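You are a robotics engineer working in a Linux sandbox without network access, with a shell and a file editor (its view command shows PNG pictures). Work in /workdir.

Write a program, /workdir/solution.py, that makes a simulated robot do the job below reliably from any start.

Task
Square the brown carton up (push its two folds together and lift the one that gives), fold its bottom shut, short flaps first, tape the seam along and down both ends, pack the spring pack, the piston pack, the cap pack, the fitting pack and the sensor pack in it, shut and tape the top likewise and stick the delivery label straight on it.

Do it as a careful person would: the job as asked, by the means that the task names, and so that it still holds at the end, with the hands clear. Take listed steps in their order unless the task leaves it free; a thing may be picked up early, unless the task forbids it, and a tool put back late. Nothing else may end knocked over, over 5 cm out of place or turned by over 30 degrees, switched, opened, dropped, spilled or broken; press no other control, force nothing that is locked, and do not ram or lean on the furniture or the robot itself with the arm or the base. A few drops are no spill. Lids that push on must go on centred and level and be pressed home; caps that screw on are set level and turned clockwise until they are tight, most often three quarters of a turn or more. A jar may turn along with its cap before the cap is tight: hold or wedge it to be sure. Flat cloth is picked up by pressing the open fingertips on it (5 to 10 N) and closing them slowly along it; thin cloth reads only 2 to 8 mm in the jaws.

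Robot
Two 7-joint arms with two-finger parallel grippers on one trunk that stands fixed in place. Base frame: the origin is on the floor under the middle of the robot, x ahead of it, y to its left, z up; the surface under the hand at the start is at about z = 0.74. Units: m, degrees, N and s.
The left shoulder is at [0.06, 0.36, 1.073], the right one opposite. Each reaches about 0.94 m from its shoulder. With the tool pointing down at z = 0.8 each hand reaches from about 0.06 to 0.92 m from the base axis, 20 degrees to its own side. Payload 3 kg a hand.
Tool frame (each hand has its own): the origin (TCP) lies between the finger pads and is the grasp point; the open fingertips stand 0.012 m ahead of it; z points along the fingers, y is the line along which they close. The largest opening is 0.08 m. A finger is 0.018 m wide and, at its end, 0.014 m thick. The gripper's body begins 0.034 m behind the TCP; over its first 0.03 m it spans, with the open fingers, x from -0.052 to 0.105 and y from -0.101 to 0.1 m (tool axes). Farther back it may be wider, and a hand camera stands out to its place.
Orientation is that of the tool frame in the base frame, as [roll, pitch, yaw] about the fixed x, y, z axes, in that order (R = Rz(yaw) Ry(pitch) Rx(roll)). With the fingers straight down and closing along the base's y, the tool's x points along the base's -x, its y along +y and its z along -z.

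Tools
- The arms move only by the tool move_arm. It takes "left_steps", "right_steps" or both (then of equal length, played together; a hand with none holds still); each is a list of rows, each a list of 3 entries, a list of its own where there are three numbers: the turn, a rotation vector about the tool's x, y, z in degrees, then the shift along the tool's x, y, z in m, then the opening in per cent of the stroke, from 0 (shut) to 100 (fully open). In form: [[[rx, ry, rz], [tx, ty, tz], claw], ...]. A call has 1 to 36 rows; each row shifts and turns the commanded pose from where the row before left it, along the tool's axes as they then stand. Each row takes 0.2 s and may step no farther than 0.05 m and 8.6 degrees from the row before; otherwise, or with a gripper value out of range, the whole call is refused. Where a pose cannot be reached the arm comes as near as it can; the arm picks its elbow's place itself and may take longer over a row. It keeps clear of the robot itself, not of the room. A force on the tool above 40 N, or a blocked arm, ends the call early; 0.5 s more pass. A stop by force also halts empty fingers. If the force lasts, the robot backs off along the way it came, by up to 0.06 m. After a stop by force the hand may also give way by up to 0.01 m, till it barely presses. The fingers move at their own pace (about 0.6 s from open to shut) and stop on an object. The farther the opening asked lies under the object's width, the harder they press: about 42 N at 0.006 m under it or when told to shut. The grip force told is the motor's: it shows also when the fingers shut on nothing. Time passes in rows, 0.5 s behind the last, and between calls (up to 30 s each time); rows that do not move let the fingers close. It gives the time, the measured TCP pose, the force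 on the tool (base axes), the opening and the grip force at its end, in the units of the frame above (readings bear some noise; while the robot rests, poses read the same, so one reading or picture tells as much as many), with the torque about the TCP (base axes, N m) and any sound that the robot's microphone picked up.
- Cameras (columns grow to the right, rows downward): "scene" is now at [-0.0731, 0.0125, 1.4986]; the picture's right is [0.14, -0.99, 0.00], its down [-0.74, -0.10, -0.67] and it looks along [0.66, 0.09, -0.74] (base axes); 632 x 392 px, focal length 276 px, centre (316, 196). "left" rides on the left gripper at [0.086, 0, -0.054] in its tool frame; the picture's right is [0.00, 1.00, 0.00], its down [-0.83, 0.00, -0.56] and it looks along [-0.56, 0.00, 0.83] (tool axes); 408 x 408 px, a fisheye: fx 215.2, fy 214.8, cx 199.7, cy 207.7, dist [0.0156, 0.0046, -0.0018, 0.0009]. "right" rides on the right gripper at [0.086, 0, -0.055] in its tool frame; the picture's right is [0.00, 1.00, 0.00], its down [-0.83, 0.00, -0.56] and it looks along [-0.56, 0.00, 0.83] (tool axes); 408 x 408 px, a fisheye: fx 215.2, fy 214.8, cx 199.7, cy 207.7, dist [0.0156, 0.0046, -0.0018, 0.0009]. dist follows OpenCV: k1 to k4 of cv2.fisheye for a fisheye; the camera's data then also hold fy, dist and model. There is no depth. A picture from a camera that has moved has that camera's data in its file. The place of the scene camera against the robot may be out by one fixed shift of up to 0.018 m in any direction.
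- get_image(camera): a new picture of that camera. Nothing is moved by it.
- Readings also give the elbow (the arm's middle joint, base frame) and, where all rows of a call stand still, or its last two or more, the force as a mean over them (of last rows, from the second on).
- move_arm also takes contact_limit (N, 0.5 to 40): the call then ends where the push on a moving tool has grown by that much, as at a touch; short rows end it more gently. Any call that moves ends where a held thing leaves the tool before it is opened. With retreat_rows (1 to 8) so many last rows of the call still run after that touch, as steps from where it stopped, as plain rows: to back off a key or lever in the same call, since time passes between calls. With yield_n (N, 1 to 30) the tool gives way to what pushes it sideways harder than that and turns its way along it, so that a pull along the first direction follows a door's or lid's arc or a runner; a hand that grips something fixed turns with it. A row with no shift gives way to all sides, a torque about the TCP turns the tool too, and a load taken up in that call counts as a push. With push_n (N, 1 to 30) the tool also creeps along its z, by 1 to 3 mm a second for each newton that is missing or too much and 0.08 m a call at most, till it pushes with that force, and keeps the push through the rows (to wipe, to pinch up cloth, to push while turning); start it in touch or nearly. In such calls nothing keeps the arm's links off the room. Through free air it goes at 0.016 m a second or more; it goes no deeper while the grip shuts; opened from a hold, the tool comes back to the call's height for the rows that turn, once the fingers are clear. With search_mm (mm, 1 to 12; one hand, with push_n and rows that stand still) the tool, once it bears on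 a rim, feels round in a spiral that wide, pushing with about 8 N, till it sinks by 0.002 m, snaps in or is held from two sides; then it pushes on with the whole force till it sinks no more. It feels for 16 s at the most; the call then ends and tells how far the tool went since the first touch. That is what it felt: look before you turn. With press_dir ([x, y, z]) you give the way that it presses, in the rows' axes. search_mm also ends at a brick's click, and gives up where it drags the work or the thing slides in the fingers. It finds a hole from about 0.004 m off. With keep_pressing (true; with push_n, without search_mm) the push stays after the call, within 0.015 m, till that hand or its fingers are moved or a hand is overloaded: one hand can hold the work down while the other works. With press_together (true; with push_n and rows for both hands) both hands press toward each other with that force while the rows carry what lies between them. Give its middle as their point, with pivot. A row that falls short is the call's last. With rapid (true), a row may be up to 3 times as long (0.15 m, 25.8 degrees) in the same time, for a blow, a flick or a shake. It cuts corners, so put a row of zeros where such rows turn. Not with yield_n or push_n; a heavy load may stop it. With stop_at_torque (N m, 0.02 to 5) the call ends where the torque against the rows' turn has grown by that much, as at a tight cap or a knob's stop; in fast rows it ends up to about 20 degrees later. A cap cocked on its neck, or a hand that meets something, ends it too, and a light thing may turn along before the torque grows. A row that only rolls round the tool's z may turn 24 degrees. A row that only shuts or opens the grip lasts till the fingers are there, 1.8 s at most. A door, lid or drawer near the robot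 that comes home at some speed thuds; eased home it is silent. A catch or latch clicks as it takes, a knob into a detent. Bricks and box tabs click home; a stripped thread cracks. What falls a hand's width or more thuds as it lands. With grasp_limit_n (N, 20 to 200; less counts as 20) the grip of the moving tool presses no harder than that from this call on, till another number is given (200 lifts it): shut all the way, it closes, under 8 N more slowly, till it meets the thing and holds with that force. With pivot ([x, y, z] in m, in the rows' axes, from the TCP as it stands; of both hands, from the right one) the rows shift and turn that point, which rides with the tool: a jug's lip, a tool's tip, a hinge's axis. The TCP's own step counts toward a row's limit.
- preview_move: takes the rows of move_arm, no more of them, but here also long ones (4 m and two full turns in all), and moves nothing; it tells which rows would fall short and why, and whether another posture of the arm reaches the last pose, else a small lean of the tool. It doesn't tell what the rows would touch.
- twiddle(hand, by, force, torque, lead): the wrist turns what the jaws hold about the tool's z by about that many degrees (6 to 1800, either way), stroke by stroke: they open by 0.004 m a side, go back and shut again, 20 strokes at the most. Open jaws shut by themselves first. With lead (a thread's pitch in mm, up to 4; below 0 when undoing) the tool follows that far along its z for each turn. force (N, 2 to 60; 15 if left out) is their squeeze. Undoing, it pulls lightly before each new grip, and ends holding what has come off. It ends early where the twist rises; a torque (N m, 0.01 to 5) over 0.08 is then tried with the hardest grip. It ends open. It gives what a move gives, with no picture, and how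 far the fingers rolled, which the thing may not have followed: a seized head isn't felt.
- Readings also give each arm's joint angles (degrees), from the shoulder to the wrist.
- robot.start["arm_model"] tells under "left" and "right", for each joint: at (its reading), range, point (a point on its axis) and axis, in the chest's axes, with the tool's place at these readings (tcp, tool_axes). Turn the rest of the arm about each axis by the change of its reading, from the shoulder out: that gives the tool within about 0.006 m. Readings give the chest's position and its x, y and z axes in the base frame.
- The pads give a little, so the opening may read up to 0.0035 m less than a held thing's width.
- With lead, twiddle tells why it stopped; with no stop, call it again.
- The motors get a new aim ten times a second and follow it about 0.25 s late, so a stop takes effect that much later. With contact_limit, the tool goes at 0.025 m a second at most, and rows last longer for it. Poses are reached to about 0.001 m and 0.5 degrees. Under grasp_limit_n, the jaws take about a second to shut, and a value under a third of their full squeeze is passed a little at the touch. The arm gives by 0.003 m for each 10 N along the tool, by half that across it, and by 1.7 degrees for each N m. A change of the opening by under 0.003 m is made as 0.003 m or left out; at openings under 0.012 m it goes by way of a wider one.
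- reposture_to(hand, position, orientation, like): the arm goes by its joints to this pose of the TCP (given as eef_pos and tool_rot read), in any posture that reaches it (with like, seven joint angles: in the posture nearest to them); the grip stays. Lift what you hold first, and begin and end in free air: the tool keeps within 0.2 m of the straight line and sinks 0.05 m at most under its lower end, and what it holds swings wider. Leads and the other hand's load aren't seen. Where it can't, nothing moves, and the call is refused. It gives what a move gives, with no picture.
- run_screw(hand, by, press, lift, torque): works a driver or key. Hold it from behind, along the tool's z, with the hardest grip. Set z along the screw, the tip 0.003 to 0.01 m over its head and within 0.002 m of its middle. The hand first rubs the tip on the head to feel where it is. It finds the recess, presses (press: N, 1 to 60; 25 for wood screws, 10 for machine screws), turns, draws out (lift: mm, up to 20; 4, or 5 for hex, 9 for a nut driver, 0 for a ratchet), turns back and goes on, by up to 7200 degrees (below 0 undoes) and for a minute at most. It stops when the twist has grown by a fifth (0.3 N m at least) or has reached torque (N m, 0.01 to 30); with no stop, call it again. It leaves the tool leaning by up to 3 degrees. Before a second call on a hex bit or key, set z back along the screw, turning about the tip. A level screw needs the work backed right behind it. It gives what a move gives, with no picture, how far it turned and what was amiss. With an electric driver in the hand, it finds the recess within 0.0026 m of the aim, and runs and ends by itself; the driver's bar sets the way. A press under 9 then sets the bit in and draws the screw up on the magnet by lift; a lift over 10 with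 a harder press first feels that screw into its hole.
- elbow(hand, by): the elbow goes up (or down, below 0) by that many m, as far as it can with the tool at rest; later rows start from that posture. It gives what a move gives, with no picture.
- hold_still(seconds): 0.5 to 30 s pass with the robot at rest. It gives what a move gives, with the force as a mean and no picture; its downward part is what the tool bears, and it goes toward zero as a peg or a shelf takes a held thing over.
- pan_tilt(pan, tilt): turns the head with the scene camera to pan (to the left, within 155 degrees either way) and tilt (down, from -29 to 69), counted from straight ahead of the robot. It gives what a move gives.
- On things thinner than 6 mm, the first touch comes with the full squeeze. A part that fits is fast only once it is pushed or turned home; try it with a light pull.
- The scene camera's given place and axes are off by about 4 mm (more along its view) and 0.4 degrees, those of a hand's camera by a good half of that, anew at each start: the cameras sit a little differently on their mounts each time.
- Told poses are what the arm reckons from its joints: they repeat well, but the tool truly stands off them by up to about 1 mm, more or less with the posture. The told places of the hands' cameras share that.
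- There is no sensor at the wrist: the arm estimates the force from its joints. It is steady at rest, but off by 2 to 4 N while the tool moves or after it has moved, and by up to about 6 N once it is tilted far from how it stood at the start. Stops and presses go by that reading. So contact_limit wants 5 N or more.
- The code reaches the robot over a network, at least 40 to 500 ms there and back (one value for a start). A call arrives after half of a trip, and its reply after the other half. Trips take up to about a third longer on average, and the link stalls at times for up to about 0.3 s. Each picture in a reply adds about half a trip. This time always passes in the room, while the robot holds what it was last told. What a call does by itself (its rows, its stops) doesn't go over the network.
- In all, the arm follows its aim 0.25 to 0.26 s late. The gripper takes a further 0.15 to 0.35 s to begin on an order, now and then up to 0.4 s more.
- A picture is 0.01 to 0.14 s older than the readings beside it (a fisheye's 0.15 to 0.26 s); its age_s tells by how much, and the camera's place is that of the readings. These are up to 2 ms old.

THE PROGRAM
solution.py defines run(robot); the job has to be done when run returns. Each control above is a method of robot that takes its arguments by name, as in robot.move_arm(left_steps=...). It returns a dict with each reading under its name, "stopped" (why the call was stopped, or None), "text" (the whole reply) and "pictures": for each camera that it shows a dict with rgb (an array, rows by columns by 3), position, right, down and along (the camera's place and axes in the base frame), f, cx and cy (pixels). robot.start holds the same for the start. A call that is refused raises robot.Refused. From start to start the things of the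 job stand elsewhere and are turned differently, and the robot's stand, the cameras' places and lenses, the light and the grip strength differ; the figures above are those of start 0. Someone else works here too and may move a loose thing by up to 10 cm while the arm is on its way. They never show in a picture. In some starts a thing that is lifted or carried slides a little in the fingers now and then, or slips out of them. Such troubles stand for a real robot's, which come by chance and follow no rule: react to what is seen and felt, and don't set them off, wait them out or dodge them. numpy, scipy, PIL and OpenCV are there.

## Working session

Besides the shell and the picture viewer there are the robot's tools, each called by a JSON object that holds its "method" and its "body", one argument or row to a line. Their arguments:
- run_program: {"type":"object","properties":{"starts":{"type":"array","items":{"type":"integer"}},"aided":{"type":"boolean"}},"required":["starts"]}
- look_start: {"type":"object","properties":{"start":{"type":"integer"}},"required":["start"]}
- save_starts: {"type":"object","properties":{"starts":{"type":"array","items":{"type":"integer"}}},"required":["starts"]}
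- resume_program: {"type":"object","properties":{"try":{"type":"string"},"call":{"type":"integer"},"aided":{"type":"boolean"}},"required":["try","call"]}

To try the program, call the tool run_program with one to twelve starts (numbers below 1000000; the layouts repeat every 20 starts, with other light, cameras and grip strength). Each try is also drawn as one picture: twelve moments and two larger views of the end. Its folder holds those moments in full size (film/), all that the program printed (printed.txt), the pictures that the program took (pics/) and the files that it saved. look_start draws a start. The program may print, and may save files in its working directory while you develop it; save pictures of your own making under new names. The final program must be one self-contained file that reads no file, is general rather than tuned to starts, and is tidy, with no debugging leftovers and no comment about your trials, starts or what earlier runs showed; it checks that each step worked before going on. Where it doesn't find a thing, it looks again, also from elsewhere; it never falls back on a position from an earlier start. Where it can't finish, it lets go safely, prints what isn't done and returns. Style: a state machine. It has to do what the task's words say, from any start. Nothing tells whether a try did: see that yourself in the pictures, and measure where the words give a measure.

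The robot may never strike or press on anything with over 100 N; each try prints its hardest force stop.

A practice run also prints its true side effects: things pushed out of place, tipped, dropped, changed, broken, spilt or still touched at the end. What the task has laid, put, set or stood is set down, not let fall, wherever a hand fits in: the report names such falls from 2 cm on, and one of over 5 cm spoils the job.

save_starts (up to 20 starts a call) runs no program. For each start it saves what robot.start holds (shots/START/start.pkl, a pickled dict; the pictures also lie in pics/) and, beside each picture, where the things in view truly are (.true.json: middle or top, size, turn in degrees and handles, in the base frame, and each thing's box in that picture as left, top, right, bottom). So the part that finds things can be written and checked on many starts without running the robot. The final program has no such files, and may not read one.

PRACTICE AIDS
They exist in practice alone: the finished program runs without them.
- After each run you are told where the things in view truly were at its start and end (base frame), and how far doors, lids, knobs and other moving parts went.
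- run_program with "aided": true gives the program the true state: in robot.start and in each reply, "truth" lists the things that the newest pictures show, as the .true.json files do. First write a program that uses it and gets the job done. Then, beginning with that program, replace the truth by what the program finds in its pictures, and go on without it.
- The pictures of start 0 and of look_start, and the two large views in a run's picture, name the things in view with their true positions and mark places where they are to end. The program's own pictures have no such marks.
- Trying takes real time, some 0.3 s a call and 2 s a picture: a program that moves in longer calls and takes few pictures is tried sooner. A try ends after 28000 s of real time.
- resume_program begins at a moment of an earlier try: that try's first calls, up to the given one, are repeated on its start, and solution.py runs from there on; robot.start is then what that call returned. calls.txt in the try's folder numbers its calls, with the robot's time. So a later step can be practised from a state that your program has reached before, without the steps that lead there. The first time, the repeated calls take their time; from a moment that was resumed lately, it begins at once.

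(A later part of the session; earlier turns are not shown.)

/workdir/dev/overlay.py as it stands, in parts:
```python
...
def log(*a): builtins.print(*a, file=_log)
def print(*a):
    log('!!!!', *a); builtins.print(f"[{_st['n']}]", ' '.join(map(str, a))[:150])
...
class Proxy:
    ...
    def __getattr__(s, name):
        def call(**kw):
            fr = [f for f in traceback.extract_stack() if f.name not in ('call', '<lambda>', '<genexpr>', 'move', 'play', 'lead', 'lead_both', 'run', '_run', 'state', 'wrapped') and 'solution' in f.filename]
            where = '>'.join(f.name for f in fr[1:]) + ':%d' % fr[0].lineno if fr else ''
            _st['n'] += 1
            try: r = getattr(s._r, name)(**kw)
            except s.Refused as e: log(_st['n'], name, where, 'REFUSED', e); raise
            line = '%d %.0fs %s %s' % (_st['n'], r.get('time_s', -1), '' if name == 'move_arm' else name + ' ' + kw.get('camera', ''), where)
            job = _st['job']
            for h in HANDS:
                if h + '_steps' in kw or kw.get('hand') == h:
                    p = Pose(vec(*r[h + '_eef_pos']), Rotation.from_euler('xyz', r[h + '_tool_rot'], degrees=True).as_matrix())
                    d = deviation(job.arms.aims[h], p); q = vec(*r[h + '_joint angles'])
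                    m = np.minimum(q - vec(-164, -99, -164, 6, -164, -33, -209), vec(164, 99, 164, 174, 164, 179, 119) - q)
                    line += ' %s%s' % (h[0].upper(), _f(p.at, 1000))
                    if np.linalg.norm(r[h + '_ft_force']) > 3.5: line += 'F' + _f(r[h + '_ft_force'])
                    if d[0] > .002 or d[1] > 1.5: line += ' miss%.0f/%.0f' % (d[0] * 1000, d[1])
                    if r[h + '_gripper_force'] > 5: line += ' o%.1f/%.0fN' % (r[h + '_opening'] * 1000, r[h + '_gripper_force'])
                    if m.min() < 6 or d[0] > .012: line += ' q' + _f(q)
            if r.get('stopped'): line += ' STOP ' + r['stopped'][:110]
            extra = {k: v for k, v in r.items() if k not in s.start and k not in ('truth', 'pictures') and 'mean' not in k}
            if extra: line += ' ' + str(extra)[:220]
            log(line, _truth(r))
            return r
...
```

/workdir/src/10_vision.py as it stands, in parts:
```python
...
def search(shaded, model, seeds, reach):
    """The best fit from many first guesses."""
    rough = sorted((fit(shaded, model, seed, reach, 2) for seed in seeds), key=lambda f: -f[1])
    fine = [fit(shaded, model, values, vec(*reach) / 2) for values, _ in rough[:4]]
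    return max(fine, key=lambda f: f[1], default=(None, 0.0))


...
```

{"method": "run_program", "body": {
  "starts": [4,7,11,13],
  "aided": true
}}

```text
start 4: the program ran to its end; ended at 211 s after 104 calls; force stops 1, the hardest at 43 N; side effects: none; picture: runs/053_start4/film.png
truly, at the start (base frame, m): brown carton middle [0.626, -0.078, 0.742], turned -83.0 degrees; spring pack middle [0.544, 0.136, 0.756], turned -92.0 degrees; brown carton inside top [0.581, -0.084, 0.823], turned -83.0 degrees; piston pack middle [0.558, 0.247, 0.755], turned -7.0 degrees; cap pack middle [0.678, 0.334, 0.761], turned -5.0 degrees; fitting pack middle [0.667, 0.191, 0.755], turned 125.0 degrees; sensor pack middle [0.8, 0.081, 0.758], turned -12.0 degrees; delivery label middle [0.804, 0.301, 0.815], turned -105.0 degrees; brown carton back wall middle [0.645, -0.237, 0.751], turned to 178.0 degrees (shut 90.0, open 0.0); brown carton back top flap middle [0.736, -0.226, 0.751], turned to 0.0 degrees (shut 90.0, open 0.0); brown carton back bottom flap middle [0.554, -0.248, 0.751], turned to 0.0 degrees (shut 90.0, open 0.0); brown carton front top flap middle [0.716, -0.067, 0.742], turned to 0.0 degrees (shut 90.0, open 0.0); brown carton left wall middle [0.621, -0.039, 0.748], turned to 2.0 degrees (shut 90.0, open 0.0); brown carton front bottom flap middle [0.535, -0.089, 0.742], turned to 0.0 degrees (shut 90.0, open 0.0); brown carton left top flap middle [0.708, -0.028, 0.748], turned to 0.0 degrees (shut 90.0, open 0.0); brown carton left bottom flap middle [0.534, -0.049, 0.748], turned to 0.0 degrees (shut 90.0, open 0.0)
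truly, at the end (base frame, m): brown carton middle [0.582, 0.105, 0.742], turned -87.0 degrees; spring pack middle [0.54, 0.35, 0.756], turned -91.0 degrees; brown carton inside top [0.538, 0.103, 0.823], turned -87.0 degrees; piston pack middle [0.556, 0.252, 0.755], turned -2.0 degrees; cap pack middle [0.678, 0.334, 0.761], turned -5.0 degrees; fitting pack middle [0.671, 0.256, 0.755], turned 97.0 degrees; sensor pack middle [0.8, 0.081, 0.758], turned -12.0 degrees; delivery label middle [0.804, 0.301, 0.815], turned -105.0 degrees; brown carton back bottom flap middle [0.5, -0.059, 0.761], turned to 0.0 degrees (shut 90.0, open 0.0); brown carton back wall middle [0.591, -0.054, 0.761], turned to 174.5 degrees (shut 90.0, open 0.0); brown carton right bottom flap middle [0.506, -0.099, 0.749], turned to -0.0 degrees (shut 90.0, open 0.0); brown carton front bottom flap middle [0.491, 0.1, 0.742], turned to 0.3 degrees (shut 90.0, open 0.0); brown carton left bottom flap middle [0.493, 0.141, 0.753], turned to -0.1 degrees (shut 90.0, open 0.0); brown carton right wall middle [0.593, -0.094, 0.749], turned to 5.5 degrees (shut 90.0, open 0.0); red tape gun middle [0.694, -0.428, 0.769], turned 5.0 degrees; brown carton left wall middle [0.58, 0.146, 0.753], turned to 5.5 degrees (shut 90.0, open 0.0)
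truly, parts that move: brown carton back wall turns from 90 (shut) to 0 (open) degrees: 178 at the start, 70.4 to 178 on the way, 174.5 at the end; brown carton back top flap turns from 90 (shut) to 0 (open) degrees: 0 at the start, 0 to 0 on the way, 0 at the end; brown carton back bottom flap turns from 90 (shut) to 0 (open) degrees: 0 at the start, 0 to 0 on the way, 0 at the end; brown carton front top flap turns from 90 (shut) to 0 (open) degrees: 0 at the start, 0 to 0.2 on the way, 0.2 at the end; brown carton left wall turns from 90 (shut) to 0 (open) degrees: 2 at the start, 2 to 109.6 on the way, 5.5 at the end; brown carton front bottom flap turns from 90 (shut) to 0 (open) degrees: 0 at the start, 0 to 0.4 on the way, 0.3 at the end; brown carton left top flap turns from 90 (shut) to 0 (open) degrees: 0 at the start, 0 to 0 on the way, -0 at the end; brown carton left bottom flap turns from 90 (shut) to 0 (open) degrees: 0 at the start, -0.1 to 0 on the way, -0.1 at the end
[17] Trouble in state clear: stopped in row 7 (left hand): the held thing left the tool; the commanded pose is now the measured one
[18] Trouble in letting go: stopped in row 1 (left hand): the held thing left the tool; the commanded pose is now the measured one
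[57] Trouble in state square: stopped in row 13 (right hand): the force on the tool passed its limit at 43 N (the readings are from after the stop); the co
[80] Trouble in state square: the carton was not found
[104] HALT the carton was not found
[104] halted
[104] real 369 s

start 7: the program ran to its end; ended at 303 s after 136 calls; force stops 0; side effects: none; picture: runs/053_start7/film.png
truly, at the start (base frame, m): brown carton middle [0.519, -0.173, 0.742], turned -81.0 degrees; spring pack middle [0.492, 0.226, 0.756], turned 97.0 degrees; brown carton inside top [0.475, -0.18, 0.823], turned -81.0 degrees; piston pack middle [0.405, 0.262, 0.755], turned 132.0 degrees; cap pack middle [0.534, 0.122, 0.761], turned -80.0 degrees; fitting pack middle [0.506, 0.011, 0.755], turned 79.0 degrees; sensor pack middle [0.62, 0.006, 0.758], turned -10.0 degrees; delivery label middle [0.655, 0.17, 0.815], turned -121.0 degrees; label feeder middle [0.677, 0.156, 0.777], turned -121.0 degrees; brown carton left wall middle [0.512, -0.134, 0.748], turned to 2.0 degrees (shut 90.0, open 0.0); brown carton left bottom flap middle [0.426, -0.147, 0.748], turned to 0.0 degrees (shut 90.0, open 0.0); brown carton front bottom flap middle [0.428, -0.188, 0.742], turned to 0.0 degrees (shut 90.0, open 0.0); brown carton back wall middle [0.544, -0.331, 0.751], turned to 178.0 degrees (shut 90.0, open 0.0); brown carton back bottom flap middle [0.454, -0.346, 0.751], turned to 0.0 degrees (shut 90.0, open 0.0); brown carton left top flap middle [0.599, -0.12, 0.748], turned to 0.0 degrees (shut 90.0, open 0.0); brown carton front top flap middle [0.609, -0.159, 0.742], turned to 0.0 degrees (shut 90.0, open 0.0)
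truly, at the end (base frame, m): brown carton middle [0.577, -0.136, 0.742], turned -88.0 degrees; spring pack middle [0.492, 0.226, 0.756], turned 97.0 degrees; brown carton inside top [0.532, -0.138, 0.823], turned -88.0 degrees; piston pack middle [0.405, 0.262, 0.755], turned 132.0 degrees; cap pack middle [0.499, 0.331, 0.761], turned -80.0 degrees; fitting pack middle [0.44, 0.091, 0.755], turned 80.0 degrees; sensor pack middle [0.599, 0.292, 0.758], turned -11.0 degrees; delivery label middle [0.655, 0.17, 0.815], turned -121.0 degrees; red tape gun middle [0.544, -0.528, 0.769], turned 5.0 degrees; brown carton right bottom flap middle [0.498, -0.339, 0.756], turned to -0.0 degrees (shut 90.0, open 0.0); brown carton back bottom flap middle [0.492, -0.298, 0.774], turned to 0.0 degrees (shut 90.0, open 0.0); label feeder middle [0.677, 0.156, 0.777], turned -121.0 degrees; brown carton back wall middle [0.583, -0.294, 0.774], turned to 169.9 degrees (shut 90.0, open 0.0); brown carton back top flap middle [0.675, -0.29, 0.774], turned to 0.0 degrees (shut 90.0, open 0.0)
truly, parts that move: brown carton left wall turns from 90 (shut) to 0 (open) degrees: 2 at the start, 2 to 11.7 on the way, 10.1 at the end; brown carton left bottom flap turns from 90 (shut) to 0 (open) degrees: 0 at the start, 0 to 0 on the way, 0 at the end; brown carton front bottom flap turns from 90 (shut) to 0 (open) degrees: 0 at the start, 0 to 0 on the way, 0 at the end; brown carton back wall turns from 90 (shut) to 0 (open) degrees: 178 at the start, 168.3 to 178 on the way, 169.9 at the end; brown carton back bottom flap turns from 90 (shut) to 0 (open) degrees: 0 at the start, 0 to 0 on the way, 0 at the end; brown carton left top flap turns from 90 (shut) to 0 (open) degrees: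 0 at the start, 0 to 0 on the way, 0 at the end; brown carton front top flap turns from 90 (shut) to 0 (open) degrees: 0 at the start, 0 to 0.1 on the way, 0.1 at the end; brown carton back top flap turns from 90 (shut) to 0 (open) degrees: 0 at the start, 0 to 0 on the way, 0 at the end
[136] Not done: squaring the carton up, folding its bottom shut, taping its bottom, packing, folding its top shut, taping its top, sticking the label on
[136] real 469 s

start 11: the program ran to its end; ended at 112 s after 58 calls; force stops 0; side effects: none; picture: runs/053_start11/film.png
truly, at the start (base frame, m): brown carton middle [0.645, -0.217, 0.742], turned -78.0 degrees; spring pack middle [0.521, -0.013, 0.756], turned 171.0 degrees; brown carton inside top [0.601, -0.226, 0.823], turned -78.0 degrees; piston pack middle [0.497, 0.163, 0.755], turned 98.0 degrees; cap pack middle [0.623, 0.024, 0.761], turned -65.0 degrees; fitting pack middle [0.819, -0.119, 0.755], turned -100.0 degrees; sensor pack middle [0.644, 0.116, 0.758], turned 93.0 degrees; delivery label middle [0.772, 0.035, 0.815], turned -90.0 degrees; brown carton front bottom flap middle [0.555, -0.236, 0.742], turned to 0.0 degrees (shut 90.0, open 0.0); brown carton back bottom flap middle [0.589, -0.392, 0.751], turned to 0.0 degrees (shut 90.0, open 0.0); brown carton left bottom flap middle [0.551, -0.195, 0.748], turned to 0.0 degrees (shut 90.0, open 0.0); brown carton back wall middle [0.678, -0.373, 0.751], turned to 178.0 degrees (shut 90.0, open 0.0); brown carton left wall middle [0.636, -0.177, 0.748], turned to 2.0 degrees (shut 90.0, open 0.0); brown carton left top flap middle [0.722, -0.159, 0.748], turned to 0.0 degrees (shut 90.0, open 0.0); brown carton front top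 flap middle [0.734, -0.197, 0.742], turned to 0.0 degrees (shut 90.0, open 0.0); brown carton back top flap middle [0.767, -0.354, 0.751], turned to 0.0 degrees (shut 90.0, open 0.0)
truly, at the end (base frame, m): brown carton middle [0.645, -0.217, 0.742], turned -78.0 degrees; spring pack middle [0.521, 0.071, 0.756], turned 171.0 degrees; brown carton inside top [0.601, -0.226, 0.823], turned -78.0 degrees; piston pack middle [0.497, 0.163, 0.755], turned 98.0 degrees; cap pack middle [0.58, 0.21, 0.761], turned -66.0 degrees; fitting pack middle [0.819, -0.119, 0.755], turned -100.0 degrees; sensor pack middle [0.644, 0.116, 0.758], turned 93.0 degrees; delivery label middle [0.772, 0.035, 0.815], turned -90.0 degrees; brown carton left top flap middle [0.722, -0.159, 0.748], turned to 0.0 degrees (shut 90.0, open 0.0); carton leaflet middle [0.98, -0.342, 0.873], turned -86.0 degrees; brown carton front top flap middle [0.734, -0.197, 0.742], turned to 0.0 degrees (shut 90.0, open 0.0); label feeder middle [0.798, 0.035, 0.777], turned -90.0 degrees; brown carton left wall middle [0.636, -0.177, 0.748], turned to 2.0 degrees (shut 90.0, open 0.0); brown carton back top flap middle [0.767, -0.354, 0.751], turned to 0.0 degrees (shut 90.0, open 0.0); brown carton back wall middle [0.678, -0.373, 0.751], turned to 178.0 degrees (shut 90.0, open 0.0); brown carton left bottom flap middle [0.551, -0.195, 0.748], turned to 0.0 degrees (shut 90.0, open 0.0)
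truly, parts that move: brown carton front bottom flap turns from 90 (shut) to 0 (open) degrees: 0 at the start, 0 to 0 on the way, 0 at the end; brown carton back bottom flap turns from 90 (shut) to 0 (open) degrees: 0 at the start, 0 to 0 on the way, 0 at the end; brown carton left bottom flap turns from 90 (shut) to 0 (open) degrees: 0 at the start, 0 to 0 on the way, 0 at the end; brown carton back wall turns from 90 (shut) to 0 (open) degrees: 178 at the start, 178 to 178 on the way, 178 at the end; brown carton left wall turns from 90 (shut) to 0 (open) degrees: 2 at the start, 2 to 2 on the way, 2 at the end; brown carton left top flap turns from 90 (shut) to 0 (open) degrees: 0 at the start, 0 to 0 on the way, 0 at the end; brown carton front top flap turns from 90 (shut) to 0 (open) degrees: 0 at the start, 0 to 0 on the way, 0 at the end; brown carton back top flap turns from 90 (shut) to 0 (open) degrees: 0 at the start, 0 to 0 on the way, 0 at the end
[46] Trouble in state clear: a hand did not get to its pose
[50] Trouble in state clear: a hand did not get to its pose
[54] Trouble in state clear: a hand did not get to its pose
[58] HALT a hand did not get to its pose
[58] halted
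[58] real 189 s

start 13: the program ran to its end; ended at 288 s after 142 calls; force stops 0; side effects: none; picture: runs/053_start13/film.png
truly, at the start (base frame, m): brown carton middle [0.536, -0.172, 0.742], turned -85.0 degrees; spring pack middle [0.488, 0.286, 0.756], turned 34.0 degrees; brown carton inside top [0.492, -0.176, 0.823], turned -85.0 degrees; piston pack middle [0.543, 0.091, 0.755], turned 63.0 degrees; cap pack middle [0.629, 0.245, 0.761], turned 54.0 degrees; fitting pack middle [0.634, 0.141, 0.755], turned 30.0 degrees; sensor pack middle [0.735, 0.003, 0.758], turned -82.0 degrees; delivery label middle [0.75, 0.157, 0.815], turned -95.0 degrees; brown carton left wall middle [0.532, -0.132, 0.748], turned to 2.0 degrees (shut 90.0, open 0.0); brown carton left bottom flap middle [0.445, -0.141, 0.748], turned to 0.0 degrees (shut 90.0, open 0.0); brown carton front bottom flap middle [0.445, -0.181, 0.742], turned to 0.0 degrees (shut 90.0, open 0.0); brown carton left top flap middle [0.62, -0.124, 0.748], turned to 0.0 degrees (shut 90.0, open 0.0); brown carton back wall middle [0.552, -0.331, 0.751], turned to 178.0 degrees (shut 90.0, open 0.0); brown carton back bottom flap middle [0.461, -0.34, 0.751], turned to 0.0 degrees (shut 90.0, open 0.0); brown carton front top flap middle [0.627, -0.163, 0.742], turned to 0.0 degrees (shut 90.0, open 0.0); label feeder middle [0.775, 0.155, 0.777], turned -95.0 degrees
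truly, at the end (base frame, m): brown carton middle [0.583, -0.069, 0.742], turned -88.0 degrees; spring pack middle [0.488, 0.286, 0.756], turned 34.0 degrees; brown carton inside top [0.538, -0.07, 0.823], turned -88.0 degrees; piston pack middle [0.543, 0.093, 0.755], turned 63.0 degrees; cap pack middle [0.594, 0.246, 0.761], turned 54.0 degrees; fitting pack middle [0.634, 0.141, 0.755], turned 30.0 degrees; sensor pack middle [0.52, 0.189, 0.758], turned -83.0 degrees; delivery label middle [0.75, 0.157, 0.815], turned -95.0 degrees; red tape gun middle [0.644, -0.528, 0.769], turned 5.0 degrees; brown carton back bottom flap middle [0.497, -0.232, 0.751], turned to 0.0 degrees (shut 90.0, open 0.0); label feeder middle [0.775, 0.155, 0.777], turned -95.0 degrees
truly, parts that move: brown carton left wall turns from 90 (shut) to 0 (open) degrees: 2 at the start, 2 to 11.6 on the way, 2 at the end; brown carton left bottom flap turns from 90 (shut) to 0 (open) degrees: 0 at the start, 0 to 0 on the way, 0 at the end; brown carton front bottom flap turns from 90 (shut) to 0 (open) degrees: 0 at the start, 0 to 0.1 on the way, 0.1 at the end; brown carton left top flap turns from 90 (shut) to 0 (open) degrees: 0 at the start, 0 to 0 on the way, 0 at the end; brown carton back wall turns from 90 (shut) to 0 (open) degrees: 178 at the start, 168.4 to 178 on the way, 178 at the end; brown carton back bottom flap turns from 90 (shut) to 0 (open) degrees: 0 at the start, 0 to 0 on the way, 0 at the end; brown carton front top flap turns from 90 (shut) to 0 (open) degrees: 0 at the start, 0 to 0.1 on the way, 0.1 at the end; brown carton back top flap turns from 90 (shut) to 0 (open) degrees: 0 at the start, 0 to 0 on the way, 0 at the end
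[90] Trouble in state square: the carton was not found
[114] Trouble in state square: the carton was not found
[138] Trouble in state square: the carton was not found
[142] Not done: squaring the carton up, folding its bottom shut, taping its bottom, packing, folding its top shut, taping its top, sticking the label on
[142] real 464 s
```

```bash
cd /workdir && cut -c1-250 runs/053_start4/log.txt | head -150
```

```text
==== survey (call 0, real 0 s)
1 2s  look_round:1460 L(570,120,1100) R(570,-279,1100) {"left joints allow a turn about the tool's z of": [230.0, -90.0], "right joints allow a turn about the tool's z of": [110.0, -220.0]} C=(626,-78,742)y-83 spring=(544,136,756)y-92 C_inside=()y-83
2 2s  look_round>look:1460 L(570,120,1100) R(570,-279,1100) {"left joints allow a turn about the tool's z of": [230.0, -90.0], "right joints allow a turn about the tool's z of": [110.0, -220.0]} 
3 -1s get_image left look_round>look:1460 {'taken': ''} C_front_T=0
4 -1s get_image right look_round>look:1460 {'taken': ''} 
5 5s  look_round:1460 L(720,200,1050) R(720,-451,1049) {"left joints allow a turn about the tool's z of": [250.0, -110.0], "right joints allow a turn about the tool's z of": [130.0, -210.0]} label_feeder=(829,294,777)y-105 carton_leaflet=(1000,-45,87
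6 5s  look_round>look:1460 L(720,200,1050) R(719,-451,1049) {"left joints allow a turn about the tool's z of": [250.0, -110.0], "right joints allow a turn about the tool's z of": [130.0, -210.0]} 
7 -1s get_image left look_round>look:1460 {'taken': ''} 
8 -1s get_image right look_round>look:1460 {'taken': ''} C_right_B=-0
   SEE gun (698,-429)y5.2
   SEE label (806,304)y-15.0
   SEE spring pack (544,137)y89.2 0.032
   SEE piston pack (558,249)y-7.5 0.03
   SEE fitting pack (667,192)y124.5 0.03
   SEE sensor pack (801,81)y-12.0 0.036
   SEE cap pack (679,339)y175.5 0.042
   SURVEY True (912,-266,154) (590,-115)y0.0 (600,-170)y0.0 (600,-200)y21.0
==== clear (call 8, real 37 s)
9 23s  make_room>restage>pick>go_alone>go_both:1469 L(544,138,899) R(500,-499,1100) {"left joints allow a turn about the tool's z of": [180.0, -190.0], "right joints allow a turn about the tool's z of": [140.0, -200.0]} 
10 24s  make_room>restage>pick>see_pack>look:1469 L(544,138,899) {"left joints allow a turn about the tool's z of": [180.0, -190.0]} 
11 -1s get_image left make_room>restage>pick>see_pack>look:1469 {'taken': ''} 
   SEE spring pack (543,137)y87.8 0.032
12 25s  make_room>restage>pick:1469 L(543,136,799) {"left joints allow a turn about the tool's z of": [180.0, -230.0]} 
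13 27s  make_room>restage>pick:1469 L(543,137,769) {"left joints allow a turn about the tool's z of": [180.0, -230.0]} 
14 29s  make_room>restage>pick>grip>jaws:1469 L(543,137,769) o43.8/27N {"left joints allow a turn about the tool's z of": [180.0, -230.0]} 
15 30s  make_room>restage>pick:1469 L(543,137,789) o43.8/26N {"left joints allow a turn about the tool's z of": [180.0, -230.0]} spring=(542,136,776)y-92
16 32s  make_room>restage>go:1469 L(540,350,794) STOP stopped in row 7 (left hand): the held thing left the tool; the commanded pose is now the measured one {"left joints allow a turn about the tool's z of": [160.0, -250.0], 'stopped in row 7 (left h
17 -1s get_image scene :1933 {'taken': ''} 
!!!! Trouble in state clear: stopped in row 7 (left hand): the held thing left the tool; the commanded pose is now the measured one
18 33s  lower_load:1314 L(540,350,793) miss33/0 q(-11,22,10,140,-12,19,-81) STOP stopped in row 1 (left hand): the held thing left the tool; the commanded pose is now the measured one {"left joints allow a turn about the tool's z of": [160.0, -250.0]
!!!! Trouble in letting go: stopped in row 1 (left hand): the held thing left the tool; the commanded pose is now the measured one
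19 35s  release>jaws:1314 L(540,350,793) {"left joints allow a turn about the tool's z of": [160.0, -250.0]} 
20 36s  release:1314 L(540,350,823) R(501,-499,1100) {"left joints allow a turn about the tool's z of": [160.0, -250.0], "right joints allow a turn about the tool's z of": [140.0, -200.0]} 
21 40s  go_both:1314 L(499,260,1101) R(500,-500,1100) {"left joints allow a turn about the tool's z of": [220.0, -150.0], "right joints allow a turn about the tool's z of": [140.0, -200.0]} 
==== clear (call 21, real 81 s)
22 42s  find_lost_packs>look_round:1467 L(570,119,1100) R(570,-280,1100) {"left joints allow a turn about the tool's z of": [230.0, -90.0], "right joints allow a turn about the tool's z of": [110.0, -220.0]} 
23 44s  find_lost_packs>look_round>look:1467 L(570,119,1100) R(570,-280,1100) {"left joints allow a turn about the tool's z of": [230.0, -90.0], "right joints allow a turn about the tool's z of": [110.0, -220.0]} 
24 -1s get_image left find_lost_packs>look_round>look:1467 {'taken': ''} 
25 -1s get_image right find_lost_packs>look_round>look:1467 {'taken': ''} 
   SEE spring pack (542,357)y88.5 0.032
==== align (call 25, real 91 s)
26 49s  see_flat>see_carton>go_both:1475 L(547,-17,1099) R(585,-318,1099) {"left joints allow a turn about the tool's z of": [160.0, -160.0], "right joints allow a turn about the tool's z of": [210.0, -110.0]} 
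27 52s reposture_to  see_flat>see_carton>ease:1475 L(546,-17,1099) 
28 52s  see_flat>see_carton>look:1475 L(546,-17,1099) R(585,-318,1099) {"left joints allow a turn about the tool's z of": [160.0, -160.0], "right joints allow a turn about the tool's z of": [210.0, -110.0]} 
29 -1s get_image left see_flat>see_carton>look:1475 {'taken': ''} 
30 -1s get_image right see_flat>see_carton>look:1475 {'taken': ''} C_right_wall=2
   SEE carton (637,-155)y7.2 () q0.92
31 58s  go_alone>go_both:1480 L(500,260,1100) R(638,-157,790) {"left joints allow a turn about the tool's z of": [270.0, -110.0], "right joints allow a turn about the tool's z of": [140.0, -260.0]} 
32 58s  press:1481 R(638,-157,775) {"right joints allow a turn about the tool's z of": [140.0, -260.0]} 
33 60s  press:1481 R(637,-157,765) miss12/0 STOP stopped in row 1 (right hand): the force on the tool changed by as much as was asked; the commanded pose now l {"right joints allow a turn about the tool's z of": [140.0, -260.0], 'stopped in row 1 (ri
34 60s  press:1481 R(638,-156,765)F(-0,-2,7) miss3/0 {"right joints allow a turn about the tool's z of": [140.0, -260.0]} 
35 62s  :1482 R(592,-115,765)F(5,-0,6) miss3/1 {"right joints allow a turn about the tool's z of": [130.0, -270.0]} C=(592,-41,742)y-88 C_inside=()y-88
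==== align (call 35, real 117 s)
36 67s  see_flat>see_carton>go_both:1475 L(519,37,1099) R(518,-265,1099) miss2/0 {"left joints allow a turn about the tool's z of": [220.0, -180.0], "right joints allow a turn about the tool's z of": [210.0, -190.0]} 
37 68s  see_flat>see_carton>look:1475 L(519,37,1099) R(518,-265,1098) miss2/1 {"left joints allow a turn about the tool's z of": [220.0, -180.0], "right joints allow a turn about the tool's z of": [210.0, -190.0]} 
38 -1s get_image left see_flat>see_carton>look:1475 {'taken': ''} 
39 -1s get_image right see_flat>see_carton>look:1475 {'taken': ''} 
   SEE carton (597,-118)y2.7 () q0.96
==== crack (call 39, real 124 s)
40 72s  go_both:1494 L(587,96,778) R(607,-333,780) {"left joints allow a turn about the tool's z of": [180.0, -220.0], "right joints allow a turn about the tool's z of": [250.0, -160.0]} 
41 74s  :1495 L(586,97,754) R(607,-333,756) {"left joints allow a turn about the tool's z of": [180.0, -220.0], "right joints allow a turn about the tool's z of": [250.0, -160.0]} 
42 75s  :1498 L(589,103,753)F(-1,26,5) miss11/1 R(606,-313,756)F(2,-28,-0) miss12/1 q(17,34,-10,125,15,22,-98) {"left joints allow a turn about the tool's z of": [180.0, -220.0], "right joints allow a turn about the tool's z of": [250.0, -160.0]} C=(
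43 77s  :1498 L(589,103,753)F(-1,27,5) miss12/1 R(606,-312,767)F(1,-27,0) miss12/1 {"left joints allow a turn about the tool's z of": [180.0, -220.0], "right joints allow a turn about the tool's z of": [250.0, -160.0]} C_left_wall=6 C_right_wall=6 C_
44 84s  :1498 L(587,91,753) R(607,-328,786) {"left joints allow a turn about the tool's z of": [180.0, -220.0], "right joints allow a turn about the tool's z of": [250.0, -160.0]} C=(589,-40,742)y-87 C_left_wall=12 C_right_wall=12 C_back_wall=168
45 86s  :1498 L(587,91,753) R(607,-334,778) {"left joints allow a turn about the tool's z of": [180.0, -220.0], "right joints allow a turn about the tool's z of": [250.0, -160.0]} 
46 86s  :1499 L(586,97,753) {"left joints allow a turn about the tool's z of": [180.0, -220.0]} 
47 90s  see_lying>see_carton>go_both:1500 L(514,110,1098) R(529,-194,1100) {"left joints allow a turn about the tool's z of": [210.0, -190.0], "right joints allow a turn about the tool's z of": [200.0, -200.0]} 
48 91s  see_lying>see_carton>look:1500 L(514,110,1099) R(529,-194,1099) {"left joints allow a turn about the tool's z of": [210.0, -190.0], "right joints allow a turn about the tool's z of": [200.0, -200.0]} 
49 -1s get_image left see_lying>see_carton>look:1500 {'taken': ''} 
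50 -1s get_image right see_lying>see_carton>look:1500 {'taken': ''} 
   SEE carton (591,-41)y3.0 (11.4) q0.95
==== square (call 50, real 169 s)
51 96s  go_both:1506 L(585,94,779) R(606,-306,820) {"left joints allow a turn about the tool's z of": [180.0, -220.0], "right joints allow a turn about the tool's z of": [160.0, -240.0]} 
52 98s  :1508 L(585,88,754) R(604,-292,795) {"left joints allow a turn about the tool's z of": [180.0, -220.0], "right joints allow a turn about the tool's z of": [160.0, -240.0]} 
53 105s  :1512 L(585,124,759)F(-3,13,10) miss7/2 R(598,-159,920)F(2,-10,8) miss7/1 {"left joints allow a turn about the tool's z of": [180.0, -220.0], "right joints allow a turn about the tool's z of": [130.0, -210.0]} C=(589,-38,742)y-87 C_left_wall
54 107s  :1512 L(585,132,757)F(-1,13,6) miss6/2 R(597,-138,922)F(-3,-9,16) miss9/1 {"left joints allow a turn about the tool's z of": [180.0, -220.0], "right joints allow a turn about the tool's z of": [130.0, -260.0]} C_left_wall=87 C_back_wall=93
55 111s  :1515 L(500,260,1100) {"left joints allow a turn about the tool's z of": [270.0, -110.0]} 
56 114s  :1520 R(596,-71,913)F(2,2,6) miss39/1 q(35,20,-8,117,19,39,10) STOP stopped in row 13 (right hand): the force on the tool passed its limit at 43 N (the readings are from after th {"right joints allow a turn about the tool's z of": [120.0, -2
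57 -1s get_image scene :1933 {'taken': ''} C_right_wall=110
!!!! Trouble in state square: stopped in row 13 (right hand): the force on the tool passed its limit at 43 N (the readings are from after the stop); the commanded pose is now the measured one
58 116s  release:1314 L(500,260,1100) R(595,-78,938) miss4/1 {"left joints allow a turn about the tool's z of": [270.0, -110.0], "right joints allow a turn about the tool's z of": [130.0, -270.0], 'stops so far': '1, the hardest at 43 N'} C=(586,23,7
59 119s  go_both:1314 L(500,259,1100) R(499,-500,1100) {"left joints allow a turn about the tool's z of": [270.0, -110.0], "right joints allow a turn about the tool's z of": [130.0, -240.0], 'stops so far': '1, the hardest at 43 N'} 
==== square (call 59, real 215 s)
60 124s  go_both:1506 L(583,95,779) R(605,-309,820) {"left joints allow a turn about the tool's z of": [180.0, -220.0], "right joints allow a turn about the tool's z of": [160.0, -240.0], 'stops so far': '1, the hardest at 43 N'} C=(586,25,742)y-87 C
61 126s  :1508 L(586,91,762)F(-2,6,18) miss8/0 R(604,-294,796) {"left joints allow a turn about the tool's z of": [180.0, -220.0], "right joints allow a turn about the tool's z of": [160.0, -240.0], 'stops so far': '1, the hardest at 43 N'} C=(589,23
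62 133s  :1512 L(584,116,762)F(1,-6,15) miss9/1 R(597,-156,915) {"left joints allow a turn about the tool's z of": [180.0, -220.0], "right joints allow a turn about the tool's z of": [130.0, -210.0], 'stops so far': '1, the hardest at 43 N'} C=(587,4
63 135s  :1512 L(584,124,761)F(1,-6,16) miss9/1 R(595,-136,914) {"left joints allow a turn about the tool's z of": [180.0, -220.0], "right joints allow a turn about the tool's z of": [130.0, -210.0], 'stops so far': '1, the hardest at 43 N'} C=(586,5
64 139s  :1515 L(499,260,1099) {"left joints allow a turn about the tool's z of": [270.0, -110.0], 'stops so far': '1, the hardest at 43 N'} C=(584,66,742)y-87 fitting=(667,222,755)y116 C_back_wall=174 C_right_wall=6 C_left_wall=6
65 143s  :1520 R(592,-72,874) {"right joints allow a turn about the tool's z of": [130.0, -270.0], 'stops so far': '1, the hardest at 43 N'} 
66 146s  :1521 R(592,-72,945) {"right joints allow a turn about the tool's z of": [130.0, -230.0], 'stops so far': '1, the hardest at 43 N'} 
67 150s  see_lying>see_carton>go_both:1523 L(514,82,1098) R(529,-222,1099) {"left joints allow a turn about the tool's z of": [220.0, -180.0], "right joints allow a turn about the tool's z of": [200.0, -190.0], 'stops so far': '1, the hardest at 43 N
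68 150s  see_lying>see_carton>look:1523 L(514,82,1098) R(529,-222,1099) {"left joints allow a turn about the tool's z of": [220.0, -180.0], "right joints allow a turn about the tool's z of": [200.0, -190.0], 'stops so far': '1, the hardest at 43 N'} 
69 -1s get_image left see_lying>see_carton>look:1523 {'taken': ''} 
70 -1s get_image right see_lying>see_carton>look:1523 {'taken': ''} 
   SEE carton (587,-74)y93.3 (36.1) q0.40
71 153s  see_lying>see_carton>go_both:1523 L(583,101,1099) R(470,-180,1099) {"left joints allow a turn about the tool's z of": [110.0, -200.0], "right joints allow a turn about the tool's z of": [180.0, -230.0], 'stops so far': '1, the hardest at 43 
72 154s  see_lying>see_carton>look:1523 L(583,101,1099) R(470,-180,1099) {"left joints allow a turn about the tool's z of": [110.0, -200.0], "right joints allow a turn about the tool's z of": [180.0, -230.0], 'stops so far': '1, the hardest at 43 N'}
73 -1s get_image left see_lying>see_carton>look:1523 {'taken': ''} 
74 -1s get_image right see_lying>see_carton>look:1523 {'taken': ''} 
   SEE carton (600,-79)y3.7 (83.0) q0.30
75 158s  see_lying>see_carton>go_both:1523 L(459,36,1098) R(601,-235,1099) {"left joints allow a turn about the tool's z of": [260.0, -160.0], "right joints allow a turn about the tool's z of": [220.0, -100.0], 'stops so far': '1, the hardest at 43 N
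76 160s reposture_to  see_lying>see_carton>ease:1523 R(602,-235,1099) {'stops so far': '1, the hardest at 43 N'} 
77 161s  see_lying>see_carton>look:1523 L(459,36,1098) R(602,-235,1099) {"left joints allow a turn about the tool's z of": [260.0, -160.0], "right joints allow a turn about the tool's z of": [230.0, -170.0], 'stops so far': '1, the hardest at 43 N'} 
78 -1s get_image left see_lying>see_carton>look:1523 {'taken': ''} 
79 -1s get_image right see_lying>see_carton>look:1523 {'taken': ''} C_right_T=-0
   SEE carton (587,-74)y93.7 (34.2) q0.29
80 -1s get_image scene :1933 {'taken': ''} 
!!!! Trouble in state square: the carton was not found
81 164s  release:1314 L(459,36,1098) R(602,-235,1099) {"left joints allow a turn about the tool's z of": [260.0, -160.0], "right joints allow a turn about the tool's z of": [230.0, -170.0], 'stops so far': '1, the hardest at 43 N'} 
82 168s  go_both:1314 L(499,260,1100) R(499,-500,1100) {"left joints allow a turn about the tool's z of": [270.0, -110.0], "right joints allow a turn about the tool's z of": [130.0, -240.0], 'stops so far': '1, the hardest at 43 N'} 
==== square (call 82, real 294 s)
83 172s  go_both:1506 L(584,70,778) R(607,-334,820) {"left joints allow a turn about the tool's z of": [190.0, -210.0], "right joints allow a turn about the tool's z of": [170.0, -240.0], 'stops so far': '1, the hardest at 43 N'} 
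84 174s  :1508 L(588,67,764)F(-2,8,22) miss11/1 R(606,-319,796) {"left joints allow a turn about the tool's z of": [190.0, -210.0], "right joints allow a turn about the tool's z of": [170.0, -240.0], 'stops so far': '1, the hardest at 43 N'} C=(587,6
85 182s  :1512 L(586,89,764)F(-2,-8,20) miss12/1 q(33,37,-6,116,9,26,-66) R(599,-182,914) {"left joints allow a turn about the tool's z of": [180.0, -220.0], "right joints allow a turn about the tool's z of": [150.0, -200.0], 'stops so far': '1, the 
86 183s  :1512 L(586,98,764)F(-1,-7,20) miss12/1 q(32,37,-6,117,9,26,-67) R(598,-162,914) {"left joints allow a turn about the tool's z of": [180.0, -220.0], "right joints allow a turn about the tool's z of": [150.0, -200.0], 'stops so far': '1, the 
87 188s  :1515 L(499,260,1100) {"left joints allow a turn about the tool's z of": [270.0, -110.0], 'stops so far': '1, the hardest at 43 N'} C=(582,105,742)y-87 piston=(556,252,755)y-2 fitting=(671,256,755)y97 C_right_wall=6 C_back_wall=174
88 191s  :1520 R(595,-98,874) {"right joints allow a turn about the tool's z of": [140.0, -270.0], 'stops so far': '1, the hardest at 43 N'} 
89 194s  :1521 R(594,-98,944) {"right joints allow a turn about the tool's z of": [130.0, -220.0], 'stops so far': '1, the hardest at 43 N'} 
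90 198s  see_lying>see_carton>go_both:1523 L(514,57,1099) R(531,-247,1099) {"left joints allow a turn about the tool's z of": [220.0, -180.0], "right joints allow a turn about the tool's z of": [200.0, -190.0], 'stops so far': '1, the hardest at 43 N
91 199s reposture_to  see_lying>see_carton>ease:1523 R(531,-247,1099) {'stops so far': '1, the hardest at 43 N'} 
92 200s  see_lying>see_carton>look:1523 L(515,57,1098) R(531,-247,1099) {"left joints allow a turn about the tool's z of": [220.0, -180.0], "right joints allow a turn about the tool's z of": [200.0, -190.0], 'stops so far': '1, the hardest at 43 N'} 
93 -1s get_image left see_lying>see_carton>look:1523 {'taken': ''} 
94 -1s get_image right see_lying>see_carton>look:1523 {'taken': ''} 
   SEE carton (595,-6)y3.8 (53.0) q0.42
95 202s  see_lying>see_carton>go_both:1523 L(585,77,1098) R(470,-206,1098) {"left joints allow a turn about the tool's z of": [120.0, -200.0], "right joints allow a turn about the tool's z of": [180.0, -230.0], 'stops so far': '1, the hardest at 43 N
96 203s  see_lying>see_carton>look:1523 L(585,77,1099) R(471,-206,1098) {"left joints allow a turn about the tool's z of": [120.0, -200.0], "right joints allow a turn about the tool's z of": [180.0, -230.0], 'stops so far': '1, the hardest at 43 N'} 
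97 -1s get_image left see_lying>see_carton>look:1523 {'taken': ''} 
98 -1s get_image right see_lying>see_carton>look:1523 {'taken': ''} 
   SEE carton (616,-33)y-87.0 (8.6) q0.35
99 207s  see_lying>see_carton>go_both:1523 L(460,10,1098) R(603,-258,1098) {"left joints allow a turn about the tool's z of": [260.0, -160.0], "right joints allow a turn about the tool's z of": [240.0, -160.0], 'stops so far': '1, the hardest at 43 N
100 208s reposture_to  see_lying>see_carton>ease:1523 R(602,-258,1098) {'stops so far': '1, the hardest at 43 N'} 
101 209s  see_lying>see_carton>look:1523 L(460,10,1098) R(602,-258,1098) {"left joints allow a turn about the tool's z of": [260.0, -160.0], "right joints allow a turn about the tool's z of": [240.0, -160.0], 'stops so far': '1, the hardest at 43 N'}
102 -1s get_image left see_lying>see_carton>look:1523 {'taken': ''} 
103 -1s get_image right see_lying>see_carton>look:1523 {'taken': ''} 
   SEE carton (617,-32)y-86.3 (30.5) q0.30
104 -1s get_image scene :1933 {'taken': ''} 
!!!! HALT the carton was not found
!!!! halted
!!!! real 369 s
```

```bash
cd /workdir && python3 - <<'E'
s=open('dev/overlay.py').read()
s=s.replace("and 'mean' not in k}","and not any(w in k for w in ('mean', 'allow a turn', 'taken', 'stops so far', 'stopped in'))}")
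open('dev/overlay.py','w').write(s)
E
cat > lg <<'E'
#!/usr/bin/env python3
"""./lg RUN [from [to]] : condensed log"""
import sys,re,glob
d=sorted(glob.glob(f'/workdir/runs/{sys.argv[1]}'))or sorted(glob.glob(f'/workdir/runs/{sys.argv[1]}*'))
a=int(sys.argv[2]) if len(sys.argv)>2 else 0; b=int(sys.argv[3]) if len(sys.argv)>3 else 9999
for r in d:
  print('#',r); n=0
  for l in open(r+'/log.txt'):
    l=re.sub(r'\{["\'](left|right) joints allow.*?(\}|$)','',l.rstrip()); l=re.sub(r"\{'(taken|stops so).*?\}",'',l)
    m=re.match(r'(\d+) ',l)
    if m: n=int(m[1])
    if not a<=n<=b: continue
    if m and ('get_image' in l or 'look:' in l):
        t=re.findall(r'\S+=\S+',l); t=[x for x in t if not re.search('_[BT]=-?0$|inside|leaflet|feeder',x)]
        if t: print('    ',' '.join(t)[:200])
        continue
    l=re.sub(r'\S*(inside|leaflet)=\S+','',l); l=re.sub(r'\S+_[BT]=-?0\b','',l)
    l=re.sub(r' (\w+>)+(\w+>\w+:)',r' \2',l); l=l.replace('; the commanded pose is now the measured one','').replace('the force on the tool changed by as much as was asked; the commanded pose now l','touch').replace('stopped in ','')
    print(re.sub(r'  +',' ',l)[:260])
E
chmod +x lg; ./lg 053_start7; ./lg 053_start11 28 47
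```

```text
# /workdir/runs/053_start7
==== survey (call 0, real 0 s)
1 2s look_round:1460 L(570,120,1101) R(570,-280,1099) C=(519,-173,742)y-81 spring=(492,226,756)y97 piston=(405,262,755)y132 cap=(534,122,761)y-80 fitting=(506,11,755)y79 sensor=(620,6,758)y-10 delivery_label=(655,170,815)y-121 label_feeder=(677,156,777)y-121 C
5 6s look_round:1460 L(720,200,1050) R(720,-449,1051) red_tape_gun=(544,-528,769)y5
 SEE gun (537,-523)y8.2
 SEE label (653,170)y-30.8
 SEE spring pack (491,224)y96.0 0.032
 SEE piston pack (406,260)y132.0 0.03
 SEE fitting pack (504,12)y79.5 0.03
 SEE sensor pack (619,6)y168.0 0.036
 SEE cap pack (533,122)y100.5 0.042
 SURVEY True (752,-438,-18) (580,-205)y0.0 (570,-210)y0.0 (530,-200)y28.0
==== clear (call 8, real 45 s)
9 28s go_alone>go_both:1469 L(503,11,897) R(500,-500,1100) 
 SEE fitting pack (506,10)y78.8 0.03
12 31s restage>pick:1469 L(505,10,797) 
13 33s restage>pick:1469 L(506,10,767) 
14 35s grip>jaws:1469 L(506,10,767) o41.7/22N 
15 36s restage>pick:1469 L(505,10,787) o41.7/22N fitting=(506,11,775)y79
16 38s restage>go:1469 L(440,90,793) o41.7/22N fitting=(440,91,780)y80
17 40s make_room>restage:1469 L(440,90,767) o41.7/22N STOP row 1 (left hand): touchi 
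18 42s restage>jaws:1469 L(440,90,767) 
19 43s make_room>restage:1469 L(440,91,896) 
 SEE fitting pack (440,90)y79.9 0.03
==== clear (call 21, real 91 s)
22 52s go_alone>go_both:1469 L(620,6,902) R(500,-500,1100) 
 SEE sensor pack (620,5)y169.9 0.036
25 55s restage>pick:1469 L(620,6,804) 
26 56s restage>pick:1469 L(620,5,773) 
27 58s grip>jaws:1469 L(620,5,773) o49.5/22N 
28 59s restage>pick:1469 L(620,5,793) o49.5/22N sensor=(620,6,777)y-10
29 62s restage>go:1469 L(599,291,798) o49.5/22N sensor=(599,292,782)y-11
30 64s make_room>restage:1469 L(599,290,773) o49.5/22N STOP row 1 (left hand): touchi 
31 66s restage>jaws:1469 L(599,290,773) 
32 67s make_room>restage:1469 L(600,290,902) 
 SEE sensor pack (599,290)y169.5 0.036
==== clear (call 34, real 126 s)
35 75s go_alone>go_both:1469 L(511,87,918) R(500,-500,1100) 
 SEE cap pack (534,122)y100.5 0.042
38 78s drag>press:1469 L(513,85,803) 
39 79s drag>press:1469 L(513,85,787) miss7/0 STOP row 1 (left hand): touchi 
40 80s drag>press:1469 L(512,86,786)F(2,-2,6) miss2/0 
41 82s make_room>drag:1469 L(496,56,786)F(3,2,5) miss2/1 cap=(517,93,761)y-80
42 83s make_room>drag:1469 L(494,56,913) 
 SEE cap pack (517,92)y100.1 0.042
==== clear (call 44, real 150 s)
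45 90s go_alone>go_both:1469 L(517,93,909) R(500,-500,1100) 
 SEE cap pack (517,92)y100.1 0.042
48 93s restage>pick:1469 L(516,93,808) 
49 95s restage>pick:1469 L(516,92,780) 
50 97s grip>jaws:1469 L(516,92,779) o45.0/22N 
51 98s restage>pick:1469 L(516,92,799) o45.0/22N cap=(516,93,781)y-80
52 100s restage>go:1469 L(499,330,804) o45.0/22N cap=(499,331,786)y-80
53 102s make_room>restage:1469 L(500,330,779) o45.0/22N STOP row 1 (left hand): touchi 
54 104s restage>jaws:1469 L(500,330,779) 
55 105s make_room>restage:1469 L(499,330,908) 
 SEE cap pack (499,331)y100.1 0.042
==== clear (call 57, real 187 s)
==== align (call 57, real 187 s)
58 111s see_carton>go_both:1475 L(434,-114,1099) R(484,-414,1098) 
     C_right_wall=2
 SEE carton (530,-256)y9.0 () q0.98
62 118s go_alone>go_both:1480 L(500,260,1100) R(530,-256,791) 
63 118s press:1481 R(530,-256,775)F(4,1,0) 
64 120s press:1481 R(530,-256,765) miss12/0 STOP row 1 (right hand): touch 
65 121s press:1481 R(530,-256,765)F(-2,-0,7) miss3/0 
66 123s :1482 R(580,-205,765)F(-2,-3,8) miss3/0 C=(572,-129,742)y-86 
==== align (call 66, real 210 s)
67 128s see_carton>go_both:1475 L(509,-54,1099) R(508,-357,1099) 
 SEE carton (575,-212)y4.0 () q0.99
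71 135s go_alone>go_both:1480 L(500,260,1100) R(575,-213,791) 
72 136s press:1481 R(576,-213,776) 
73 137s press:1481 R(576,-212,765) miss12/0 STOP row 1 (right hand): touch 
74 138s press:1481 R(576,-212,765)F(-1,-2,6) miss3/0 
75 140s :1482 R(580,-205,765)F(-2,-0,7) miss3/0 C=(577,-124,742)y-88 
==== align (call 75, real 233 s)
76 145s see_carton>go_both:1475 L(509,-53,1098) R(509,-357,1099) 
 SEE carton (578,-208)y2.3 () q1.00
==== crack (call 79, real 244 s)
80 151s go_both:1494 L(571,8,778) R(588,-423,780) 
81 152s :1495 L(570,8,754) R(589,-422,756) miss2/0 
82 154s :1498 L(572,14,753)F(-2,24,6) miss12/1 q(26,42,8,109,-12,31,-46) R(587,-403,756)F(3,-28,0) miss12/1 C=(578,-114,742)y-88
83 156s :1498 L(572,14,753)F(-1,25,6) miss12/1 q(26,42,8,109,-12,31,-46) R(587,-401,768)F(5,-28,1) miss11/1 C_left_wall=6 C_right_wall=6 C_back_wall=174
84 164s :1498 L(571,2,753) R(588,-418,785) C=(577,-127,742)y-88 C_left_wall=12 C_right_wall=12 C_back_wall=168
85 165s :1498 L(571,2,753) R(588,-424,778)F(3,2,1) 
86 166s :1499 L(570,8,753) 
87 170s see_carton>go_both:1500 L(498,21,1099) R(510,-284,1099) 
 SEE carton (575,-132)y2.3 (12.0) q0.95
==== square (call 90, real 294 s)
91 177s go_both:1506 L(569,4,777) R(586,-398,821) 
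92 178s :1508 L(570,-2,754) R(585,-383,797) C=(577,-131,742)y-88
93 186s :1512 L(569,31,753) R(580,-242,914) 
94 188s :1512 L(568,37,754) R(578,-227,914) 
95 192s :1515 L(500,260,1100) 
96 196s :1520 R(575,-162,873) 
97 199s :1521 R(575,-163,945) 
98 203s see_carton>go_both:1523 L(500,-9,1099) R(511,-312,1100) 
 SEE carton (579,-137)y2.3 (42.1) q0.56
==== square (call 101, real 337 s)
102 210s go_both:1506 L(572,1,778) R(588,-368,895) 
103 212s :1508 L(572,-4,753) R(587,-353,870) C=(577,-133,742)y-88
104 217s :1512 L(571,33,753) R(584,-232,913) 
105 222s :1515 L(499,260,1100) 
106 226s :1520 R(581,-168,873) 
107 229s :1521 R(580,-169,944) 
108 233s see_carton>go_both:1523 L(502,-13,1099) R(516,-317,1099) 
109 235s reposture_to see_carton>ease:1523 R(516,-317,1099)
 SEE carton (579,-139)y2.5 (41.8) q0.55
==== square (call 112, real 382 s)
113 242s go_both:1506 L(572,1,779) miss2/0 R(590,-371,894) 
114 243s :1508 L(572,-5,754) miss2/0 R(589,-356,869) 
115 249s :1512 L(571,32,754) miss2/0 R(584,-234,913) 
116 254s :1515 L(499,261,1101) 
117 257s :1520 R(581,-171,873) 
118 260s :1521 R(581,-170,944) 
119 265s see_carton>go_both:1523 L(502,-15,1099) R(517,-320,1099) 
120 266s reposture_to see_carton>ease:1523 R(517,-320,1099)
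 SEE carton (579,-140)y2.5 (41.8) q0.56
==== square (call 123, real 422 s)
124 273s go_both:1506 L(573,-2,778) R(589,-371,894) 
125 274s :1508 L(573,-7,753) R(589,-356,869) C=(577,-136,742)y-88 C_left_wall=10 C_back_wall=170 C_right_wall=10
126 280s :1512 L(572,30,753) R(584,-234,914) 
127 285s :1515 L(500,260,1100) 
128 288s :1520 R(581,-171,874) 
129 291s :1521 R(580,-170,944) 
130 296s see_carton>go_both:1523 L(503,-17,1098) R(516,-320,1099) 
131 297s reposture_to see_carton>ease:1523 R(516,-319,1099)
 SEE carton (579,-143)y2.5 (42.1) q0.55
135 300s release:1314 L(503,-17,1098) R(516,-320,1099) 
136 303s go_both:1314 L(500,261,1100) R(500,-499,1100) 
!!!! Not done: squaring the carton up, folding its bottom shut, taping its bottom, packing, folding its top shut, taping its top, sticking the label on
!!!! real 469 s
# /workdir/runs/053_start11
28 51s make_room>drag:1469 L(547,24,787)F(4,1,6) miss2/1 cap=(589,23,761)y-65
29 52s make_room>drag:1469 L(546,24,914) 
 SEE cap pack (589,23)y114.4 0.042
==== clear (call 31, real 104 s)
32 58s go_alone>go_both:1469 L(589,23,910) R(500,-500,1100) 
 SEE cap pack (589,23)y114.4 0.042
35 61s restage>pick:1469 L(590,22,809) 
36 63s restage>pick:1469 L(589,22,779)F(-0,0,4) 
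37 64s grip>jaws:1469 L(589,22,779)F(-0,0,4) o44.9/23N 
38 66s restage>pick:1469 L(590,23,798) o44.9/23N cap=(589,23,781)y-66
39 68s restage>go:1469 L(581,210,804) o44.9/23N cap=(580,211,786)y-66
40 70s make_room>restage:1469 L(581,209,778)F(3,1,2) o44.9/23N STOP row 1 (left hand): touchi 
41 72s restage>jaws:1469 L(581,209,778) 
42 73s make_room>restage:1469 L(580,211,909) 
 SEE cap pack (580,209)y114.0 0.042
==== clear (call 44, real 134 s)
45 80s go_alone>go_both:1469 L(500,260,1099) R(809,-176,1099) miss195/1 q(9,54,7,31,4,94,4) {'right hand out of reach, approached as far as the arm can': 'row 16 (row 16: the arm is stretched; short by 0.021 m and 1.0 degrees)', "left joints allow a turn about
!!!! Trouble in state clear: a hand did not get to its pose
47 82s release:1314 L(500,260,1100) R(809,-176,1100) 
```

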